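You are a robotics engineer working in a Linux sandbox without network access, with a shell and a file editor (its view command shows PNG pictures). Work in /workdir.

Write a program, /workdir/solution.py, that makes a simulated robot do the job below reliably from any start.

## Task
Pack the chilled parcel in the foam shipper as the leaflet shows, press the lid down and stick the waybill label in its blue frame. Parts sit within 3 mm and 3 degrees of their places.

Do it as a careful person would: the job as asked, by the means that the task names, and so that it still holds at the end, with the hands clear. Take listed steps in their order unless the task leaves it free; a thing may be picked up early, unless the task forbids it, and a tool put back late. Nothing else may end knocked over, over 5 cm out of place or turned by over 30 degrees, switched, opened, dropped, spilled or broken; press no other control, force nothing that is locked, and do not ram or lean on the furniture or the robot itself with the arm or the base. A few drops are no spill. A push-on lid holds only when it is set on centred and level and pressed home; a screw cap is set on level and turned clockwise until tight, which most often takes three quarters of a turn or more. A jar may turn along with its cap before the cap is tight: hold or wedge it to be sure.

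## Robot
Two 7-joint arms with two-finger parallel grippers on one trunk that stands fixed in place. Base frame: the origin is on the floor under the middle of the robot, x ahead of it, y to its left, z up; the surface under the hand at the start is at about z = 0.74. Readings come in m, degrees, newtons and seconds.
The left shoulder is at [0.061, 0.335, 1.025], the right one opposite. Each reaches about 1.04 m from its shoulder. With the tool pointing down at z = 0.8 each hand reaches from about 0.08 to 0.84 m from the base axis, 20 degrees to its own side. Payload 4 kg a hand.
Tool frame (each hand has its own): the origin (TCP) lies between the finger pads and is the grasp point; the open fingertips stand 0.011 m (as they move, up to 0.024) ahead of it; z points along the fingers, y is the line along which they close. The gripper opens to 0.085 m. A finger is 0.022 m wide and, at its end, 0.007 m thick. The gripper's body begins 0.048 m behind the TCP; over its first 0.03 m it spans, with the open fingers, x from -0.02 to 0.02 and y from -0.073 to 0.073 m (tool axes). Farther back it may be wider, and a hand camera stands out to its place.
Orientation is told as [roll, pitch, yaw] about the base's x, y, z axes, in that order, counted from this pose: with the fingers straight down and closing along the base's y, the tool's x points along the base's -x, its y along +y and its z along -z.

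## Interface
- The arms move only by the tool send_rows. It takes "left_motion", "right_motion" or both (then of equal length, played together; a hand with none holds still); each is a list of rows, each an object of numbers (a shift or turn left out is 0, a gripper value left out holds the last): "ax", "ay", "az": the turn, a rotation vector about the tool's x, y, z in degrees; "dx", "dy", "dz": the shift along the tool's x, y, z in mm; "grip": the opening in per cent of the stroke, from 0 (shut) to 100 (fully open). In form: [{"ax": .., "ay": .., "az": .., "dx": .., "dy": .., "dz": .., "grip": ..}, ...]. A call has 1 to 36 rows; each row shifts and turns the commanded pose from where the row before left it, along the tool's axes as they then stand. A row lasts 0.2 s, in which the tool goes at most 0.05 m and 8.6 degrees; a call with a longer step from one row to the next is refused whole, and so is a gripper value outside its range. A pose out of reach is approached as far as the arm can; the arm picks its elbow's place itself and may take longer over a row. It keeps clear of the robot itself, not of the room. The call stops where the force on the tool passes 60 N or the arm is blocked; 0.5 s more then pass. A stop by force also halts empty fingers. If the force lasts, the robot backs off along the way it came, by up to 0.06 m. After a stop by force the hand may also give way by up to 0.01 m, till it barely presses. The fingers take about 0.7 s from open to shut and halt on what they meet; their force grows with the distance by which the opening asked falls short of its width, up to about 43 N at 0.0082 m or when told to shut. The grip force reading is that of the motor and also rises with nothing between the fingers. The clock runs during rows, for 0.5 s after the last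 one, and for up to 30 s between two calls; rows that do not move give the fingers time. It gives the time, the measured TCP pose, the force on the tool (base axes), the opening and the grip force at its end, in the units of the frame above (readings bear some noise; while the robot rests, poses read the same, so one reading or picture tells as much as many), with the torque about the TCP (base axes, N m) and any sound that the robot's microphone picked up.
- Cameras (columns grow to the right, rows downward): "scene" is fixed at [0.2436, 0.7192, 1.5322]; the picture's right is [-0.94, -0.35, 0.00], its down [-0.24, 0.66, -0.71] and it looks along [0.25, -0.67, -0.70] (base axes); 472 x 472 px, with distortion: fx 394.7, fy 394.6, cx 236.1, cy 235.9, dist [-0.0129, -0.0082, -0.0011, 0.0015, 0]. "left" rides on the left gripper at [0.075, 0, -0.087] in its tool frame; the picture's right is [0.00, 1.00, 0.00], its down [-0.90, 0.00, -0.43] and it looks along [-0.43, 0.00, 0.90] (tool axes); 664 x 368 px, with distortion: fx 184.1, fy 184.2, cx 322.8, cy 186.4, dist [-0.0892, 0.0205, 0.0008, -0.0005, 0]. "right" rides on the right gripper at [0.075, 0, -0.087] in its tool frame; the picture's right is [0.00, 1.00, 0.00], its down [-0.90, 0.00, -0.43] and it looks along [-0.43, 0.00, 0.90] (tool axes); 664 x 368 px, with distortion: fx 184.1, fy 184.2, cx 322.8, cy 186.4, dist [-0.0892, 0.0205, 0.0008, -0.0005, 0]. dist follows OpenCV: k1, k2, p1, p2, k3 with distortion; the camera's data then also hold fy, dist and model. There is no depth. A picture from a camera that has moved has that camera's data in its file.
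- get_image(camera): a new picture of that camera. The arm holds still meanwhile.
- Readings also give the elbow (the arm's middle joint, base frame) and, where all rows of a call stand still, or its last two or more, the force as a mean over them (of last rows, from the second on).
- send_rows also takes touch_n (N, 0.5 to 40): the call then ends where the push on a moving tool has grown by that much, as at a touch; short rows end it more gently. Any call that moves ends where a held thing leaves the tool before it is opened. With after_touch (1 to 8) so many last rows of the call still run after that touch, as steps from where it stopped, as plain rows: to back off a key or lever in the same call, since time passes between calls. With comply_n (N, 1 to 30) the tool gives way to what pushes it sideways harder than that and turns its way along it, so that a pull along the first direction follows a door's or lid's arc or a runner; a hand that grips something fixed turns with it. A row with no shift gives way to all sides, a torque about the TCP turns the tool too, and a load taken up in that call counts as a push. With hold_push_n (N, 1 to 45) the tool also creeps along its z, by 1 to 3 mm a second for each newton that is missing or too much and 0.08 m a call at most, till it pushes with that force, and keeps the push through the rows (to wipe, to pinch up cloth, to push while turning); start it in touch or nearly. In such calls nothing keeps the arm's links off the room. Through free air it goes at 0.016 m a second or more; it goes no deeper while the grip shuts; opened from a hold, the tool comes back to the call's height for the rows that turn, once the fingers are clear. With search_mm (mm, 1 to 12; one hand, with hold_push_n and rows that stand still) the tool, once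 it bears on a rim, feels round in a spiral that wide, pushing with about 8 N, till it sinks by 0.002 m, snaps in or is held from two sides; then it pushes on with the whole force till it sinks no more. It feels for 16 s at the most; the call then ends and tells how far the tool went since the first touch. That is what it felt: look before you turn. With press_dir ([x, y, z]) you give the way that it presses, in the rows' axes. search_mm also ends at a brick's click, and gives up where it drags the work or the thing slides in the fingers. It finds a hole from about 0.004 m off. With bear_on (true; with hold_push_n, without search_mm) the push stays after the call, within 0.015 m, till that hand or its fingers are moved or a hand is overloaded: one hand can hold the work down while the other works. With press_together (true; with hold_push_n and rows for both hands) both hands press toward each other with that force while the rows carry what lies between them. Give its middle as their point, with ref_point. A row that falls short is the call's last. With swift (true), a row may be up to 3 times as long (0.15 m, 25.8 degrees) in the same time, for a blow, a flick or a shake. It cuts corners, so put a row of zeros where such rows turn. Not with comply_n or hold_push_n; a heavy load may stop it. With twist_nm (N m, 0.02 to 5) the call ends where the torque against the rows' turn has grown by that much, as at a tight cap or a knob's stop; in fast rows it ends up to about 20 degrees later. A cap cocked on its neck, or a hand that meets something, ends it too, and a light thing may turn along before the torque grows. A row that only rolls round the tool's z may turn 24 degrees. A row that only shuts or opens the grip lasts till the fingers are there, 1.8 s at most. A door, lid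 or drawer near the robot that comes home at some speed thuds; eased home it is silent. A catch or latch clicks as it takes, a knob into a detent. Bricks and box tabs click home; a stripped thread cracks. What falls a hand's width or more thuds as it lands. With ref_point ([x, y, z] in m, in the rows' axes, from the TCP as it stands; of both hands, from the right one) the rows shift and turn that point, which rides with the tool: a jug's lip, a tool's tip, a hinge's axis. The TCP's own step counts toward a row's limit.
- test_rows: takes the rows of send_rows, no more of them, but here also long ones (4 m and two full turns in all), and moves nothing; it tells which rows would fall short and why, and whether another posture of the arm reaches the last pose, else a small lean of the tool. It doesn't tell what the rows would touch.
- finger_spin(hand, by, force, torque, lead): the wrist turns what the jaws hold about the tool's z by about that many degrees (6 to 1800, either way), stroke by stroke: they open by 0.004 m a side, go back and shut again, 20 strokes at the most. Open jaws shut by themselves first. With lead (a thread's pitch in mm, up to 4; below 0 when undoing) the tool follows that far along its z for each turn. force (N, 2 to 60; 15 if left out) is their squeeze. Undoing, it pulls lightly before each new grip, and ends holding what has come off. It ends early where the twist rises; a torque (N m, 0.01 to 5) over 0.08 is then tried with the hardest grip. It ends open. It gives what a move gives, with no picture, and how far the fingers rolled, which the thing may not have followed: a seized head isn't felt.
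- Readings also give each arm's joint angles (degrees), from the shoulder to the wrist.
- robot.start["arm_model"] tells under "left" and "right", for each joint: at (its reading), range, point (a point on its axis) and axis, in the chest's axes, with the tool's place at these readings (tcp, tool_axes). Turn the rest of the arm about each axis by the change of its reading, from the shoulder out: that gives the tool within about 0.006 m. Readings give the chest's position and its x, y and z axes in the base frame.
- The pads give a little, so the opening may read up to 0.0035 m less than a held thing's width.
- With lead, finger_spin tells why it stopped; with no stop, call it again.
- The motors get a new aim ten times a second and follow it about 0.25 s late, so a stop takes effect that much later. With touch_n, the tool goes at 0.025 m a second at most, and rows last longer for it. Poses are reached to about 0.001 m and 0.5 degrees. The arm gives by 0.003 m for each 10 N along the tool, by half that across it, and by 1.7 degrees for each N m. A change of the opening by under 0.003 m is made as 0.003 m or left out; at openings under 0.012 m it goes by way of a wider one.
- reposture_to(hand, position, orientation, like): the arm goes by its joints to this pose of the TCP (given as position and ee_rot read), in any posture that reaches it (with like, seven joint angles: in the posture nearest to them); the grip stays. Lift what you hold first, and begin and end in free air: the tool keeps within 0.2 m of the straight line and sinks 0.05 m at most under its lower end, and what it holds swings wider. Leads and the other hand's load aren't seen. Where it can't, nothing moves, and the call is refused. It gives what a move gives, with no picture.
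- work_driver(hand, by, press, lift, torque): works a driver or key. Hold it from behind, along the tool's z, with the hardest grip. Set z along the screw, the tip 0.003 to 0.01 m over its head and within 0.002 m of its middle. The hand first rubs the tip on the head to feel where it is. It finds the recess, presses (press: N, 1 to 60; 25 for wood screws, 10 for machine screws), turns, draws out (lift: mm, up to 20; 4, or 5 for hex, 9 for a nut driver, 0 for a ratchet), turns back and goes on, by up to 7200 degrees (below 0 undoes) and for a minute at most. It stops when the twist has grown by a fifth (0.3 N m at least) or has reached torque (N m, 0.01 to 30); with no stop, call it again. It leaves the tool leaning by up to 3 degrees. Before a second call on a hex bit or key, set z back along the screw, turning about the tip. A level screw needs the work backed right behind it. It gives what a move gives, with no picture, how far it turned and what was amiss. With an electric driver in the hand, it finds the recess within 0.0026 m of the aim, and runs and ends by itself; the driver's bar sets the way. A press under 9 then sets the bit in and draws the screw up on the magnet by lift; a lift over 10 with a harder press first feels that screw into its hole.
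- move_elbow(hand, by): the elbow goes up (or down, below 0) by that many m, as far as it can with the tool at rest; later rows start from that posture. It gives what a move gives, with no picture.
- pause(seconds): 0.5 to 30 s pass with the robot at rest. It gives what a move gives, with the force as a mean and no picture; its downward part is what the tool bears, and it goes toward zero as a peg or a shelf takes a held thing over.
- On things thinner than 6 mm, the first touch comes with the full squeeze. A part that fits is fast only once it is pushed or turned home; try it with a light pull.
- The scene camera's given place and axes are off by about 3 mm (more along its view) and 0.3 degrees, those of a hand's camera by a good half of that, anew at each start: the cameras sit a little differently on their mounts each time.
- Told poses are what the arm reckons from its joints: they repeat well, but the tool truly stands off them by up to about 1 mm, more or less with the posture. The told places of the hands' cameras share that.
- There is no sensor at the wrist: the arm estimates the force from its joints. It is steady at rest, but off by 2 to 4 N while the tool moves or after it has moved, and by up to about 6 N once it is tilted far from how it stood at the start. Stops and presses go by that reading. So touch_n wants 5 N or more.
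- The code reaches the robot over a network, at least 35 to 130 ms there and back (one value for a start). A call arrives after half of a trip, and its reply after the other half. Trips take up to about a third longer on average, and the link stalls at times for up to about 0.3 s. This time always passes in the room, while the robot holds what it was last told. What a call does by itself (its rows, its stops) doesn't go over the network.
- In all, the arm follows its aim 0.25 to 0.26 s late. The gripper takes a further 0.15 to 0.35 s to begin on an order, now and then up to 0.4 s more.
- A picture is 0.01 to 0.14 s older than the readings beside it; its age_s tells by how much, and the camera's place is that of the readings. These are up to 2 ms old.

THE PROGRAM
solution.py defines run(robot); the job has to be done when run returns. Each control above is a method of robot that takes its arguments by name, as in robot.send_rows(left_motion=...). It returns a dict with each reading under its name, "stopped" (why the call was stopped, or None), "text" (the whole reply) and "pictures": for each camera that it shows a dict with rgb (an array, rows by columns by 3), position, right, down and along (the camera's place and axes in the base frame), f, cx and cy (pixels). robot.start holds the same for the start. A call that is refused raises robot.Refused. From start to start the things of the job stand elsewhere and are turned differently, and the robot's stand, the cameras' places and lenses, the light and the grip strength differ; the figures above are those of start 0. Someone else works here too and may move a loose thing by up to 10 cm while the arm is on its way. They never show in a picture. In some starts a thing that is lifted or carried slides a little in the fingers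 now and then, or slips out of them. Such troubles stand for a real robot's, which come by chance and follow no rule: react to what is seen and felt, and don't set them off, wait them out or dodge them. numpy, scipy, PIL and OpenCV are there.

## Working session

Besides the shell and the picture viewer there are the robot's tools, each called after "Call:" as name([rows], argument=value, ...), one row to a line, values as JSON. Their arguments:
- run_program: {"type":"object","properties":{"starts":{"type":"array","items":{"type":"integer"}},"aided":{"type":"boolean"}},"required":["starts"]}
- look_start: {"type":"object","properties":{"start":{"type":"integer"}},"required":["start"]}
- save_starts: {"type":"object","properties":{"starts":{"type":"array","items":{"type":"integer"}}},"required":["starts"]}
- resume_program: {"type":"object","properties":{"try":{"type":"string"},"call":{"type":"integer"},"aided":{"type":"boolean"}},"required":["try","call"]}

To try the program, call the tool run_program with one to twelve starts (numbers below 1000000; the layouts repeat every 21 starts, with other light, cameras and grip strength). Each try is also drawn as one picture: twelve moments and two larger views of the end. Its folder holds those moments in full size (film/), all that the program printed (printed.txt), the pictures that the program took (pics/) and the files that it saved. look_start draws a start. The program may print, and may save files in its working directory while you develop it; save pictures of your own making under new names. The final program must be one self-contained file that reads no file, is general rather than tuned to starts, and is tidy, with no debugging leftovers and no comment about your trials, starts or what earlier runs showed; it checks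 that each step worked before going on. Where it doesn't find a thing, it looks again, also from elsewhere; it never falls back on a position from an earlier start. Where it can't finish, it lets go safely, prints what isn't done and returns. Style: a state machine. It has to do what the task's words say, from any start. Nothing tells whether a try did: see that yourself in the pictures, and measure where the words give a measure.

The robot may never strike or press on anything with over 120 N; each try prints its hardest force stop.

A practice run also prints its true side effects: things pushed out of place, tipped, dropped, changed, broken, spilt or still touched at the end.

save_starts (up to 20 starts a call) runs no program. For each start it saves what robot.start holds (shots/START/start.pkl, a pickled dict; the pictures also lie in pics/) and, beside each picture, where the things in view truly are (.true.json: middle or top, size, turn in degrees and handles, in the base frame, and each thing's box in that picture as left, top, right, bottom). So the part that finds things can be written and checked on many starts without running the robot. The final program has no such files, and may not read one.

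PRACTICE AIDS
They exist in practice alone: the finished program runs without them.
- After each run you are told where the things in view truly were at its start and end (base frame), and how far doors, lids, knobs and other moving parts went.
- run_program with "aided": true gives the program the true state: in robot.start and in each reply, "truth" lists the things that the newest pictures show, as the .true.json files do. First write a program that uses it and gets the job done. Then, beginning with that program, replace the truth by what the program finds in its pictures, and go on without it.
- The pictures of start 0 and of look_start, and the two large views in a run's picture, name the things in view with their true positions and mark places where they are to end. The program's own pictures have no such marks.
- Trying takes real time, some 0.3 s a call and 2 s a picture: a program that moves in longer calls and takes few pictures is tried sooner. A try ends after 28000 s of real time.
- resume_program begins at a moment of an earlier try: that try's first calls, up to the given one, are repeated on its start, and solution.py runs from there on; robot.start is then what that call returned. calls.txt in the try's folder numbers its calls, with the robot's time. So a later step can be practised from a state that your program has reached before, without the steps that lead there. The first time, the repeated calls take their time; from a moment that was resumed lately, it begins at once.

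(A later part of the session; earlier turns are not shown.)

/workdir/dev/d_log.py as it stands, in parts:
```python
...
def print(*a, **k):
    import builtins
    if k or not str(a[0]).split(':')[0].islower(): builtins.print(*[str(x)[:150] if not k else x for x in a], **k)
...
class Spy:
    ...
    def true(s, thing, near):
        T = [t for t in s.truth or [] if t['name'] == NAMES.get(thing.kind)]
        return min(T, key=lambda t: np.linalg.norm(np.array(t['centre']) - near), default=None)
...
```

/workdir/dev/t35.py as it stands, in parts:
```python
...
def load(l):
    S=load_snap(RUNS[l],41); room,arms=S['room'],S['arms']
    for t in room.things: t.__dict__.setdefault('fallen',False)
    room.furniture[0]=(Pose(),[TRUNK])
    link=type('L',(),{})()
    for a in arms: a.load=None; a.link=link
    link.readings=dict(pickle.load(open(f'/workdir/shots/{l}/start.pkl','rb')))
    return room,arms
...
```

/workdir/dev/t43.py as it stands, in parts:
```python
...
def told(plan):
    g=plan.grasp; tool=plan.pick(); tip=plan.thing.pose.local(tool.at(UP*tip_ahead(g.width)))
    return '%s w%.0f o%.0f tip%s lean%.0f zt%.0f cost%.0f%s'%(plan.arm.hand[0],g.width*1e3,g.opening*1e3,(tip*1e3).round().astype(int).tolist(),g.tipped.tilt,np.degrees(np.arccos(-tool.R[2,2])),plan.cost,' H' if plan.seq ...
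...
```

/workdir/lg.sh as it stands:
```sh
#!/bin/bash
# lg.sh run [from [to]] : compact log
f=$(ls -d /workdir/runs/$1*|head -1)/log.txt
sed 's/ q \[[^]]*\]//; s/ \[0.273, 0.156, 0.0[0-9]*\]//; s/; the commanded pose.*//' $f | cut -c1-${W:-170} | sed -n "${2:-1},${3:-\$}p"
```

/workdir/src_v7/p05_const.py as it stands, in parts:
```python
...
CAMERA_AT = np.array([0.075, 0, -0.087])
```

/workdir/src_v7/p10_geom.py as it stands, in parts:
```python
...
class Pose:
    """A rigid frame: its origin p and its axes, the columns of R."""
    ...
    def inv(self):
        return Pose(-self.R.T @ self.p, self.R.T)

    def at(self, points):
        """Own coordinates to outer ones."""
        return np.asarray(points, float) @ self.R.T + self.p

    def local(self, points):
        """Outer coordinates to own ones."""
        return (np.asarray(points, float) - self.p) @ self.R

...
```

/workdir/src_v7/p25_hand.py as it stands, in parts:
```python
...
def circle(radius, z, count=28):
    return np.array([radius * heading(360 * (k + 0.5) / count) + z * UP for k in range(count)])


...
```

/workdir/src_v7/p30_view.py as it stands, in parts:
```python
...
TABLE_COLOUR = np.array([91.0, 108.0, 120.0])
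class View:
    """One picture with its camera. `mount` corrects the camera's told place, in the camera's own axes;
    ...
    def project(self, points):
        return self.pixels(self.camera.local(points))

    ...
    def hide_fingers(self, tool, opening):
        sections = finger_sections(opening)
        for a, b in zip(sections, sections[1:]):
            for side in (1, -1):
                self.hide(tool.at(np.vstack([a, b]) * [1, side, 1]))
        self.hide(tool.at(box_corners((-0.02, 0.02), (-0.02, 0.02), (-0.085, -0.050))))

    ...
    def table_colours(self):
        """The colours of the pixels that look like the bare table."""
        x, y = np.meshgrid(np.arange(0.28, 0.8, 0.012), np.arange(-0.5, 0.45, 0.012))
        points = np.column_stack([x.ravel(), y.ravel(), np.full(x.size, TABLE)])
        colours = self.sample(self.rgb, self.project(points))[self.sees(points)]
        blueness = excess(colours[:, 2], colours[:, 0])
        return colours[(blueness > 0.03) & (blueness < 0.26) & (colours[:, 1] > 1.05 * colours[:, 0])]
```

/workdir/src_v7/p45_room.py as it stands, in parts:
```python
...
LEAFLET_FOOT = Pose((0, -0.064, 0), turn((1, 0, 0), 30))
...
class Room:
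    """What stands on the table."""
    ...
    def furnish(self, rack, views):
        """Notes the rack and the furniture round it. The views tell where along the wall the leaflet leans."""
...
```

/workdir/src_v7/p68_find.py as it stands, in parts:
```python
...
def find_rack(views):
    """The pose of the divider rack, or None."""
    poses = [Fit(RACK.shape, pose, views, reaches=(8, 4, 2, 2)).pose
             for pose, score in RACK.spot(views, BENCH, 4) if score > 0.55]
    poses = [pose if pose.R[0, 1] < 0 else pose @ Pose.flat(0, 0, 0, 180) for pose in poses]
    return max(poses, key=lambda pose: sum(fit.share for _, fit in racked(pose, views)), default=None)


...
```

View /workdir/v/s97.png

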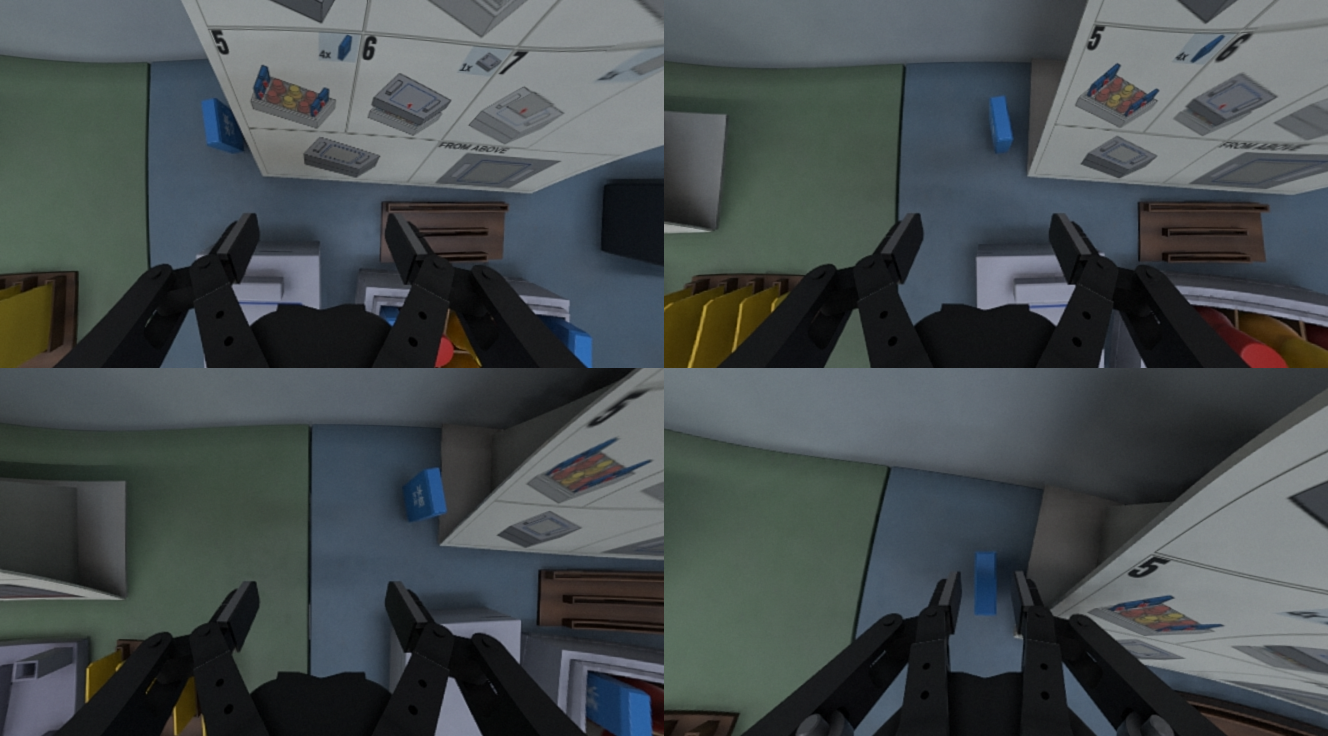

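```bash
cd /workdir && cat src/p25_hand.py src/p30_view.py src/p05_const.py && ls dev shots | head -150 | tr '\n' ' '
```

```text
# ---------------------------------------------------------------- the hand's shape

def box_corners(x, y, z):
    return np.array([(a, b, c) for a in x for b in y for c in z], float)


def circle(radius, z, count=28):
    return np.array([radius * heading(360 * (k + 0.5) / count) + z * UP for k in range(count)])


def tip_ahead(opening):
    """How far the fingertips stand ahead of the TCP: they swing forward as they shut."""
    return np.sqrt(0.05715 ** 2 - (opening / 2 - 0.005) ** 2) - 0.0325


def fingertips(spot, axes):
    """The tool's pose at which the shut fingertips, pitched or not, just touch a level face at this spot."""
    return Pose(spot - tip_ahead(0) * axes[:, 2] + 0.011 * np.sign(round(axes[2, 0], 2)) * axes[:, 0], axes)


def finger_sections(opening):
    """Cross sections of one finger from its tip back to the palm, each as four corners in tool axes."""
    y, tip = opening / 2, tip_ahead(opening)
    rows = [(tip, y, y + 0.007, 0.011), (tip - 0.019, y, y + 0.010, 0.011), (tip - 0.036, y, y + 0.016, 0.014),
            (tip - 0.050, 0.6 * y, y + 0.030, 0.020), (-0.062, 0.0, 0.054 + 0.45 * y, 0.020),
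            (-0.085, 0.0, 0.054 + 0.45 * y, 0.020)]
    return [box_corners((-x, x), (inner, outer), (z,)) for z, inner, outer, x in rows]


@functools.lru_cache(maxsize=None)
def jaw_faces(opening):
    """The planes round the fingers' ends and the space between them, each as its outward normal and offset."""
    finger = np.vstack(finger_sections(opening)[:3])
    return np.unique(spatial.ConvexHull(np.vstack([finger, finger * [1, -1, 1]])).equations.round(6), axis=0)


@functools.lru_cache(maxsize=None)
def hand_points(opening):
    """Points over the fingers, palm, wrist and camera in tool axes, for checking the room around them."""
    s = finger_sections(opening)
    finger = np.vstack([a + (b - a) * t for a, b in zip(s, s[1:]) for t in (0, 0.33, 0.67)] + s[-1:])
    finger = np.vstack([finger, finger * [0, 1, 1]])
    return np.vstack([finger, finger * [1, -1, 1]]
                     + [circle(r, -z, 12) for z, r in ((0.085, 0.038), (0.12, 0.044), (0.17, 0.047),
                                                       (0.22, 0.047), (0.27, 0.047), (0.32, 0.05))]
                     + [box_corners((0.058,), (-0.02, 0.02), (-0.092,)),
                        box_corners((0.092,), (-0.02, 0.02), (-0.076,)),
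                        box_corners((0.106,), (-0.02, 0.02), (-0.105,)),
                        box_corners((0.085,), (-0.046, 0, 0.046), (-0.150, -0.185)),
                        box_corners((-0.062,), (-0.025, 0.025), (-0.090, -0.135))])


# ---------------------------------------------------------------- pictures

def ramp(value, low, high):
    return np.clip((value - low) / (high - low), 0, 1)


def excess(a, b):
    return (a - b) / (a + b + 8)


# Picture planes in which edges are looked for, and masks that tell how much a pixel is of a colour.
PLANES = {
    "light": lambda r, g, b: 0.45 * r + 0.4 * g + 0.15 * b,
    "red": lambda r, g, b: r - g,
    "yellow": lambda r, g, b: g - b,
    "blue": lambda r, g, b: b - r,
    "brown": lambda r, g, b: r - b,
    "tan": lambda r, g, b: 0.3 * r + 0.7 * g - b,
    "card": lambda r, g, b: 50 * PLANES["is brown"](r, g, b),
    "is white": lambda r, g, b: ramp(np.minimum(r, b), 105, 140),
    "is paper": lambda r, g, b: ramp(cv2.dilate(np.minimum(r, b), np.ones((2, 2))), 125, 175),
    "is cream": lambda r, g, b: ramp(excess(r, b), -0.02, 0.0) * ramp(g, 80, 100),
    "is red": lambda r, g, b: ramp(excess(r, g), 0.2, 0.3),
    "is yellow": lambda r, g, b: ramp(excess(np.minimum(r, g), b), 0.3, 0.42),
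    "is blue": lambda r, g, b: ramp(excess(b, r), 0.21, 0.3),
    "is ice": lambda r, g, b: np.maximum(PLANES["is blue"](r, g, b), ramp(b - r, 45, 65)),
    "is card": lambda r, g, b: PLANES["is brown"](r, g, b) * ramp(excess(g, b), 0.10, 0.16),
    "is ink": lambda r, g, b: ramp(b - r - cv2.medianBlur(b - r, 5), 2, 14),
    "is brown": lambda r, g, b: (ramp(excess(r, b), 0.06, 0.14) * ramp(excess(r, g), 0.03, 0.07)
                                 * ramp(excess(r, g), 0.32, 0.24) * ramp(excess(g, b), 0.48, 0.38)),
}
TABLE_COLOUR = np.array([91.0, 108.0, 120.0])


class View:
    """One picture with its camera. `mount` corrects the camera's told place, in the camera's own axes;
    `gain` evens out its colours; `clear` marks the pixels that show the room."""

    def __init__(self, picture, mount=None, gain=1.0):
        self.rgb = (np.asarray(picture["rgb"]) * gain).astype(np.float32)
        axes = np.column_stack([picture["right"], picture["down"], picture["along"]])
        self.told = Pose(picture["position"], Rotation.from_matrix(axes).as_matrix())
        self.camera = self.told @ (mount or Pose())
        self.focal = np.array([picture["f"], picture.get("fy", picture["f"])])
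        self.centre = np.array([picture["cx"], picture["cy"]])
        self.dist = np.asarray(picture.get("dist", np.zeros(5)), float)
        self.clear = np.zeros(self.rgb.shape[:2], np.float32)
        self.clear[2:-2, 2:-2] = 1
        self.planes = {}

    def pixels(self, q):
        """Pixels of points in the camera's axes; those behind it land far outside the picture."""
        ahead = q[..., 2] > 0.01
        xy = np.clip(q[..., :2] / np.where(ahead, q[..., 2], 1.0)[..., None], -5, 5)
        x, y = xy[..., 0], xy[..., 1]
        k1, k2, p1, p2, k3 = self.dist
        r = x * x + y * y
        g = 1 + r * (k1 + r * (k2 + r * k3))
        bent = np.stack([x * g + 2 * p1 * x * y + p2 * (r + 2 * x * x),
                         y * g + 2 * p2 * x * y + p1 * (r + 2 * y * y)], -1)
        return np.where((ahead & (r < 6))[..., None], bent * self.focal + self.centre, -1000.0)

    def project(self, points):
        return self.pixels(self.camera.local(points))

    def hide(self, points, margin=3):
        """Marks the picture of the convex body round these points as not clear."""
        share = np.linspace(0, 1, 4)[:, None, None, None]
        uv = self.project((points[:, None] * share + points[None] * (1 - share)).reshape(-1, 3))
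        uv = uv[uv[:, 0] > -999]
        if len(uv) > 2:
            hull = cv2.convexHull(np.round(uv).astype(np.int32))
            cv2.fillConvexPoly(self.clear, hull, 0)
            cv2.polylines(self.clear, [hull], True, 0, 2 * margin)

    def without(self, bodies):
        """This view with several bodies hidden."""
        view = copy.copy(self)
        view.clear = self.clear.copy()
        for points in bodies:
            view.hide(points, 1)
        return view

    def hide_fingers(self, tool, opening):
        sections = finger_sections(opening)
        for a, b in zip(sections, sections[1:]):
            for side in (1, -1):
                self.hide(tool.at(np.vstack([a, b]) * [1, side, 1]))
        self.hide(tool.at(box_corners((-0.02, 0.02), (-0.02, 0.02), (-0.085, -0.050))))

    def hide_hand(self, tool, opening):
        """Marks the picture of the other hand as not clear."""
        self.hide_fingers(tool, opening)
        points = hand_points(FULL_OPENING)
        self.hide(tool.at(points[points[:, 2] < -0.07]))

    def plane(self, name):
        if name not in self.planes:
            self.planes[name] = np.ascontiguousarray(PLANES[name](*cv2.split(self.rgb)), np.float32)
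        return self.planes[name]

    @staticmethod
    def sample(image, uv):
        uv = np.asarray(uv, np.float32)
        if uv.ndim == 3:
            return cv2.remap(image, uv, None, cv2.INTER_LINEAR)
        return cv2.remap(image, uv[None], None, cv2.INTER_LINEAR)[0]

    def sees(self, points):
        return self.sample(self.clear, self.project(points)) > 0.99

    def table_colours(self):
        """The colours of the pixels that look like the bare table."""
        x, y = np.meshgrid(np.arange(0.28, 0.8, 0.012), np.arange(-0.5, 0.45, 0.012))
        points = np.column_stack([x.ravel(), y.ravel(), np.full(x.size, TABLE)])
        colours = self.sample(self.rgb, self.project(points))[self.sees(points)]
        blueness = excess(colours[:, 2], colours[:, 0])
        return colours[(blueness > 0.03) & (blueness < 0.26) & (colours[:, 1] > 1.05 * colours[:, 0])]
# Sizes in metres. A thing's origin is the middle of its underside, its x its long level axis.
TABLE = 0.740
SHIPPER_HALF = (0.1365, 0.078)          # outside of the shipper and of the lid
CAVITY_HALF = (0.119, 0.0605)
CROSS_WALL = 0.093                      # the walls between the bottles' bay and the brick pockets
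FLOOR, WALL_TOP, LEDGE, LIP, CAPS = 0.015, 0.042, 0.054, 0.063, 0.093
LID_TOP, HANDLE_TOP = 0.0555, 0.074
HANDLE_AT, HANDLE_HALF = 0.101, (0.011, 0.035)
FRAME_HALF, FRAME_LINE = (0.0745, 0.0555), 0.004
LABEL_HALF, LABEL_LEVEL = (0.065, 0.046), 0.0755
RACK_HALF, RACK_TOP, RACK_SLOTS = (0.099, 0.058), 0.005, (-0.026, 0.012, 0.050)
FULL_OPENING = 0.085
CAMERA_AT = np.array([0.075, 0, -0.087])
dev: cr2.py cr3.py crop.py cs.py d_arm.py d_log.py d_model.py e1.py e10.py e11.py e2.py e3.py e4.py e5.py e8.py e9.py ed.py ev2.py ev3.py ev4.py ev5.py ev6.py ev7.py fd.py lidscale.py meas1.py mkfd.sh off.py pull.py r1.py show.py st2.py st3.py stat1.py t1.py t10.py t11.py t12.py t13.py t14.py t15.py t16.py t17.py t18.py t19.py t2.py t20.py t21.py t22.py t23.py t24.py t25.py t26.py t27.py t28.py t29.py t3.py t30.py t31.py t32.py t33.py t34.py t35.py t36.py t37.py t38.py t39.py t4.py t40.py t41.py t42.py t43.py t44.py t45.py t5.py t6.py t7.py t8.py t9.py x1.py x10.py x11.py x12.py x13.py x14.py x15.py x16.py x17.py x18.py x19.py x2.py x20.py x21.py x22.py x23.py x24.py x25.py x26.py x27.py x3.py x30.py x31.py x36.py x37.py x38.py x39.py x4.py x5.py x6.py x7.py x8.py x9.py xlib.py xlib2.py  shots: 0 1 10 11 12 13 14 15 16 17 18 19 2 3 4 5 6 7 8 9 
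```

```bash
cd /workdir && ls runs | grep -E 'start(13|34|55|76|97)$'; ls runs/081_start97/pics | head -40 | tr '\n' ' '; python3 - <<'E'
import json,glob
for f in glob.glob('shots/13/pics/*scene.true.json')+glob.glob('shots/13/*scene.true.json'):
    for t in json.load(open(f)) if isinstance(json.load(open(f)),list) else json.load(open(f)).get('things',[]):
        print(t['name'],t['centre'],t.get('yaw'),t['size'])
E
```

```text
007_start13
061_start13
069_start55
070_start55
072_start76
073_start13
074_start13
081_start97
000_left.json 000_left.png 000_right.json 000_right.png 000_scene.json 000_scene.png 006_right.json 006_right.png 010_right.json 010_right.png 013_right.json 013_right.png 017_right.json 017_right.png 021_right.json 021_right.png 024_right.json 024_right.png 030_left.json 030_left.png 034_left.json 034_left.png 037_left.json 037_left.png 041_left.json 041_left.png 045_left.json 045_left.png 048_left.json 048_left.png 055_right.json 055_right.png 063_right.json 063_right.png 071_right.json 071_right.png 075_right.json 075_right.png 085_right.json 085_right.png foam shipper [0.579, -0.067, 0.771] 85.0 [0.273, 0.156, 0.063]
long divider [0.763, -0.07, 0.767] -90.0 [0.179, 0.003, 0.044]
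short divider [0.725, -0.07, 0.767] -90.0 [0.118, 0.003, 0.044]
short divider [0.687, -0.07, 0.767] -90.0 [0.118, 0.003, 0.044]
chilli sauce bottle [0.427, -0.178, 0.779] 118.0 [0.052, 0.052, 0.078]
honey bottle [0.295, -0.296, 0.779] 106.0 [0.052, 0.052, 0.078]
chilli sauce bottle [0.524, -0.349, 0.779] 13.0 [0.052, 0.052, 0.078]
chilli sauce bottle [0.603, -0.366, 0.779] 15.0 [0.052, 0.052, 0.078]
honey bottle [0.375, -0.505, 0.779] -151.0 [0.052, 0.052, 0.078]
chilli sauce bottle [0.619, -0.274, 0.779] -178.0 [0.052, 0.052, 0.078]
ice brick [0.759, 0.307, 0.774] -58.0 [0.019, 0.055, 0.068]
ice brick [0.87, 0.249, 0.774] 100.0 [0.019, 0.055, 0.068]
ice brick [0.683, 0.326, 0.774] -80.0 [0.019, 0.055, 0.068]
ice brick [0.596, 0.335, 0.774] -22.0 [0.019, 0.055, 0.068]
foam lid [0.573, 0.196, 0.777] 1.0 [0.273, 0.156, 0.074]
waybill label [0.723, -0.392, 0.815] -91.0 [0.092, 0.13, 0.0]
```

```bash
cd /workdir && for r in 061_start13 069_start55 070_start55 072_start76; do echo "#### $r"; grep -n "approach.*ice brick" runs/$r/log.txt; grep -n "setback" runs/$r/log.txt | head -5; done; cat dev/off.py; cat dev/t45.py | head -40
```

```text
#### 061_start13
64:== approach #61 t80.2 ice brick left pitch 19 lean 0 depth 18 cost 8
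157:== approach #139 t164.1 ice brick left pitch 0 lean 0 depth 18 cost 5
55:!! setback the right arm was stopped on its way
76:!! setback the left arm was stopped on its way
101:!! setback the right arm was stopped on its way
123:!! setback the right arm was stopped on its way
147:!! setback the right arm was stopped on its way
#### 069_start55
304:== approach #198 t291.7 ice brick left pitch 19 lean 0 depth 18 cost 12
342:== approach #218 t323.0 ice brick left pitch 10 lean 0 depth 18 cost 11
373:== approach #235 t351.1 ice brick left pitch 10 lean 0 depth 18 cost 9
#### 070_start55
358:== approach #241 t337.4 ice brick left pitch 19 lean 0 depth 18 cost 12
391:== approach #261 t369.0 ice brick left pitch 10 lean 0 depth 18 cost 11
421:== approach #277 t395.3 ice brick left pitch 10 lean 0 depth 18 cost 9
454:== approach #296 t423.5 ice brick left pitch 29 lean 0 depth 18 cost 16
162:!! setback the right arm was stopped on its way
313:!! setback the right arm was stopped on its way
#### 072_start76
311:== approach #200 t290.6 ice brick left pitch 19 lean 0 depth 18 cost 12
344:== approach #220 t322.1 ice brick left pitch 10 lean 0 depth 18 cost 11
375:== approach #237 t349.1 ice brick left pitch 10 lean 0 depth 18 cost 9
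406:== approach #254 t374.9 ice brick left pitch 29 lean 0 depth 18 cost 12
430:!! setback the ice brick doesn't go in
448:!! setback the ice brick doesn't go in
466:!! setback the ice brick doesn't go in
import glob,pickle,time,sys,os,json
_src=''.join(open(f).read() for f in sorted(glob.glob('/workdir/src/p*.py')))
open('/tmp/lib_all.py','w').write(_src)
sys.path.insert(0,'/tmp')
from lib_all import *
np.set_printoptions(precision=4,suppress=True,linewidth=160)
DOWN=np.diag([-1.0,1.0,-1.0])
def tool(rd,h): return Pose(rd[h+'_position'],Rotation.from_euler('xyz',rd[h+'_ee_rot'],degrees=True).as_matrix()@DOWN)
def mkview(l,mount=None,gain=1.0):
    v=View(l[2],mount,gain)
    if l[1]!='scene': v.hide_fingers(tool(l[3],l[1]),l[3][l[1]+'_gripper_width'])
    return v
def gain_of(ls):
    c=np.vstack([mkview(l).table_colours() for l in ls])
    return TABLE_COLOUR/np.median(c,0)
def tpose(t):
    yaw=t['yaw']+(90 if t['name'] in('ice brick','waybill label') else 0)
    return Pose.flat(t['centre'][0],t['centre'][1],t['foot_top_z'][0],yaw)
def start_truth(s):
    out=[]
    for c in ('scene','left','right'):
        for t in json.load(open(f'/workdir/shots/{s%21}/pics/000_{c}.true.json'))['things']:
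            if not any(o['name']==t['name'] and o['centre']==t['centre'] for o in out): out.append(t)
    return out
def overlay(v,items,sc=2):
    im=cv2.resize(np.clip(v.rgb,0,255).astype(np.uint8)[...,::-1].copy(),None,fx=sc,fy=sc,interpolation=cv2.INTER_CUBIC)
    m=cv2.resize(v.clear,None,fx=sc,fy=sc,interpolation=cv2.INTER_NEAREST)<0.5
    im[m]=(im[m]*0.7+np.array([0,60,0])).astype(np.uint8)
    for shape,pose in items:
        for e in shape(pose.local(v.camera.p)):
            if len(e.points):
                for u in v.project(pose.at(e.points)):
                    cv2.circle(im,(int((u[0]+.5)*sc),int((u[1]+.5)*sc)),1,(255,0,255),-1)
    return im
KINDS={'foam shipper':SHIPPER,'foam lid':LID,'waybill label':LABEL,'chilli sauce bottle':CHILLI,'honey bottle':HONEY,'ice brick':BRICK}
def load_pics(run):
    run=sorted(glob.glob('/workdir/runs/'+run+'*'))[0] if not run.startswith('/') else run
    out={}
    with open(run+'/pics.pkl','rb') as f:
        while True:
            try: l=pickle.load(f); out[l[5]]=l
            except EOFError: break
    return out
class Un(pickle.Unpickler):
    def persistent_load(s,p): return [k for k in (SHIPPER,LID,LABEL,RACK,CHILLI,HONEY,BRICK,LONG_DIVIDER,SHORT_DIVIDER) if k.name==p[1]][0] if p[0]=='kind' else PACKING[p[1]] if p[0]=='place' else LABEL_PLACE if p[0]=='labelplace' else None
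    def find_class(s,m,n): return globals()[n] if n in globals() and isinstance(globals()[n],type) else super().find_class(m,n)
def load_snap(run,n=10**9):
    run=sorted(glob.glob('/workdir/runs/'+run+'*'))[0] if not run.startswith('/') else run
    fs=[f for f in sorted(glob.glob(run+'/snap/*.pkl'))]
    if not fs: return {'arms':[]}
    f=([f for f in fs if int(os.path.basename(f)[:4])<=n] or fs[:1])[-1]
    return Un(open(f,'rb')).load()
def runview(run,n,P=None):
    P=P or load_pics(run); l=P[n]; S=load_snap(run,n)
    a=[a for a in S['arms'] if a.hand==l[1]]
    return (mkview(l,a[0].mount,a[0].gain) if a else mkview(l)),l,S
from t43 import *
for i in map(int,sys.argv[1].split(',')):
    room,arms,th,place=setup(i); p0=th.pose; sh=room.one(SHIPPER); print('case',i)
    for d in (-0.18,-0.15,-0.12,-0.09,0.09,0.12):
        th.pose=p0.moved(d*heading(wrap(p0.yaw-90,180)+90))
        look=LOOKS[th.kind]; g=room.gaps(th.pose.at(look.points+look.middle),th)[1:].min()
        G=list(clear_pinches(room,th)); geo=[x for x in G if room.gaps(x.on(th).at(hand_points(x.opening)),th).min()>-0.001]
        ok=[(a.hand[0],round(th.pose.local(x.on(th).p)[0],2),round(np.degrees(np.arccos(-x.on(th).R[2,2])))) for a in arms for x in geo if np.isfinite(pick_effort(room,a,th,x))]
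        plan=ok and rescue_plan(room,arms,th,sh.pose@place.pose,place)
        print('  ',d,'gap %.3f'%g,len(G),len(geo),len(ok),ok[:4],plan and told(plan),flush=True)
```

```bash
cd /workdir && cat > dev/t46.py <<'E'
from off import *
from PIL import Image
def pic(run,name):
    d=json.load(open(f'/workdir/runs/{run}/pics/{name}.json')); d['rgb']=np.array(Image.open(f'/workdir/runs/{run}/pics/{name}.png').convert('RGB')); return d
def survey(run):
    names=[os.path.basename(f)[:-5] for f in sorted(glob.glob(f'/workdir/runs/{run}/pics/*.json')) if '000_' not in f][:12]
    views=[];gains={}
    for h in ('right','left'):
        vs=[View(pic(run,n)) for n in names if n.endswith(h)]
        for v in vs:
            tool=v.told@Pose(R=np.column_stack([(0,1,0),(-0.9,0,-0.43),(-0.43,0,0.9)])/np.array([1,.9974,.9974]),p=CAMERA_AT).inv()
            v.hide_fingers(tool,0.085); v.tool=tool
        g=(TABLE_COLOUR/np.median(np.vstack([v.table_colours() for v in vs[:3]]),0)).astype(np.float32); gains[h]=g
        for v in vs: v.rgb*=g
        views+=vs
    return views,gains
if __name__=='__main__':
    run=sys.argv[1]
    views,gains=survey(run)
    rack=find_rack(views); print(rack.p,rack.yaw)
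    room=Room(); room.furnish(rack,views)
    lp=room.furniture[1][0]; print('leaflet',lp.p,(rack@LEAFLET_FOOT).local(lp.p))
    ims=[]
    for n in sys.argv[2:]:
        v=View(pic(run,n),None,gains[n.split('_')[1]])
        im=cv2.resize(np.clip(v.rgb,0,255).astype(np.uint8)[...,::-1].copy(),None,fx=1.5,fy=1.5,interpolation=cv2.INTER_CUBIC)
        pts=[(x,0,z) for x in (-0.215,0.215) for z in np.arange(0,0.31,0.01)]+[(x,0,z) for x in np.arange(-0.215,0.215,0.01) for z in (0,0.31)]
        for u in v.project(lp.at(pts)): cv2.circle(im,(int((u[0]+.5)*1.5),int((u[1]+.5)*1.5)),1,(255,0,255),-1)
        ims.append(im)
    cv2.imwrite('/workdir/v/leaf.png',np.vstack([np.hstack(ims[i:i+2]) for i in range(0,len(ims),2)]))
E
cd dev && python3 t46.py 081_start97 613_left 616_left 619_left 622_left; cd ..; W=200 ./lg.sh 070_start55 450 470;  W=200 ./lg.sh 072_start76 402 422
```

```text
[ 0.738  -0.0689  0.74  ] 89.16116193064327
leaflet [ 0.8028 -0.0148  0.74  ] [ 0.055 -0.     0.   ]
  #296 pic left | true-believed box [-0.2, 0.9, 0.0] yaw -0.2 tilt 0 | shipper [-0.1, -0.5] -0.2
     fit[sight_shipper] share 1.00 n94 shift [0.1, -0.4, 0.0] turn 0.1
     fit[stands_packed] share 0.78 n97 shift [-0.6, 0.0, 0.0] turn 0.1
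== choose #296 t423.5 
== approach #296 t423.5 ice brick left pitch 29 lean 0 depth 18 cost 16
  #298 t426.2 send_ l n9 [0.8465, 0.2446, 0.8526] F [3.4, -0.7, 0.1] w 0.0315 0.0 
  #299 pic left | true-believed base [0.6, -0.2, 0.0] yaw 0.2 tilt 0 | shipper [-0.2, -0.1] -0.1
== take #299 t426.2 
  #300 t427.4 send_ l n2 [0.846, 0.2438, 0.8393] F [1.2, 0.8, 1.3] w 0.0315 0.0 
  #301 t429.2 send_ l n6 [0.8461, 0.2446, 0.8158] F [1.5, 0.1, 1.0] w 0.0315 0.1 
  #302 t430.6 send_ l n1 [0.8465, 0.2446, 0.8156] F [1.8, 0.2, 1.7] w 0.0194 35.8 
  #303 t432.0 send_ l n4 [0.8465, 0.2444, 0.8358] F [2.9, 0.2, -1.3] w 0.0194 36.0 
== carry #303 t432.0 
  #305 t435.5 send_ l n14 [0.5343, 0.0448, 0.9297] F [0.8, -0.1, 0.4] w 0.0194 35.7 
  #306 pic left | true-believed tool [0.2, -0.3, 0.2] yaw 0.1 tilt 0 | shipper [-0.2, -0.1] -0.1
     fit[note_slide] share 0.76 n41 shift [0.4, 0.0, -0.8] turn 0.0
     fit[note_slide] share 0.76 n41 shift [0.2, 0.0, -0.3] turn 0.0
     fit[note_slide] share 0.76 n41 shift [0.1, 0.0, 0.2] turn 0.0
     fit[note_slide] share 0.76 n41 shift [-0.1, 0.0, 0.8] turn 0.0
     fit[note_slide] share 0.76 n41 shift [0.5, 0.0, -1.2] turn 0.0
     fit[sight_shipper] share 1.00 n109 shift [0.1, 0.5, 0.0] turn 0.1
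  #254 pic left | true-believed box [-0.2, 0.9, 0.0] yaw -0.1 tilt 0 | shipper [0.1, -0.5] -0.1
     fit[sight_shipper] share 0.99 n92 shift [0.1, -0.3, 0.0] turn 0.1
     fit[stands_packed] share 0.84 n97 shift [-0.7, 0.6, 0.0] turn 0.4
== choose #254 t374.9 
== approach #254 t374.9 ice brick left pitch 29 lean 0 depth 18 cost 12
  #256 t377.7 send_ l n10 [0.8604, 0.2491, 0.8537] F [-1.0, -1.1, -1.0] w 0.036 0.1 
  #257 pic left | true-believed base [0.8, -0.5, 0.0] yaw 0.3 tilt 0 | shipper [0.0, -0.2] -0.0
== take #257 t377.7 
  #258 t378.8 send_ l n2 [0.861, 0.249, 0.8403] F [-1.7, -1.6, 1.4] w 0.036 0.0 
  #259 t380.6 send_ l n6 [0.8606, 0.2494, 0.8219] F [-3.2, -0.3, 6.8] w 0.036 0.0 
  #260 t381.6 send_ l n2 [0.8601, 0.2493, 0.8219] F [-7.3, 1.4, 10.7] w 0.036 0.1 
  #261 t382.5 send_ l n2 [0.8601, 0.249, 0.8217] F [-10.9, 2.9, 15.0] w 0.036 0.2 
  #262 t383.5 send_ l n2 [0.8601, 0.2492, 0.822] F [-14.8, 3.2, 18.2] w 0.036 0.1 
  #263 t384.9 send_ l n1 [0.8608, 0.2427, 0.8231] F [-16.1, -0.4, 19.4] w 0.0196 30.1 
  #264 t386.2 send_ l n4 [0.8598, 0.2458, 0.8243] F [-5.4, -1.2, 0.4] w 0.0196 29.7 
== carry #264 t386.2 
  #266 t389.7 send_ l n14 [0.5544, 0.0428, 0.9376] F [0.6, 0.6, -0.1] w 0.0196 30.4 
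  #267 t390.7 send_ l n2 [0.5513, 0.0435, 0.9382] F [0.8, -0.8, -0.8] w 0.0196 29.7 
  #268 pic left | true-believed tool [1.3, -3.1, -0.4] yaw 0.7 tilt 8 | shipper [0.0, -0.2] -0.0
     fit[note_slide] share 0.88 n26 shift [1.2, -0.1, 0.0] turn 0.0
     fit[note_slide] share 0.81 n26 shift [1.2, -0.1, 0.1] turn 0.0
```

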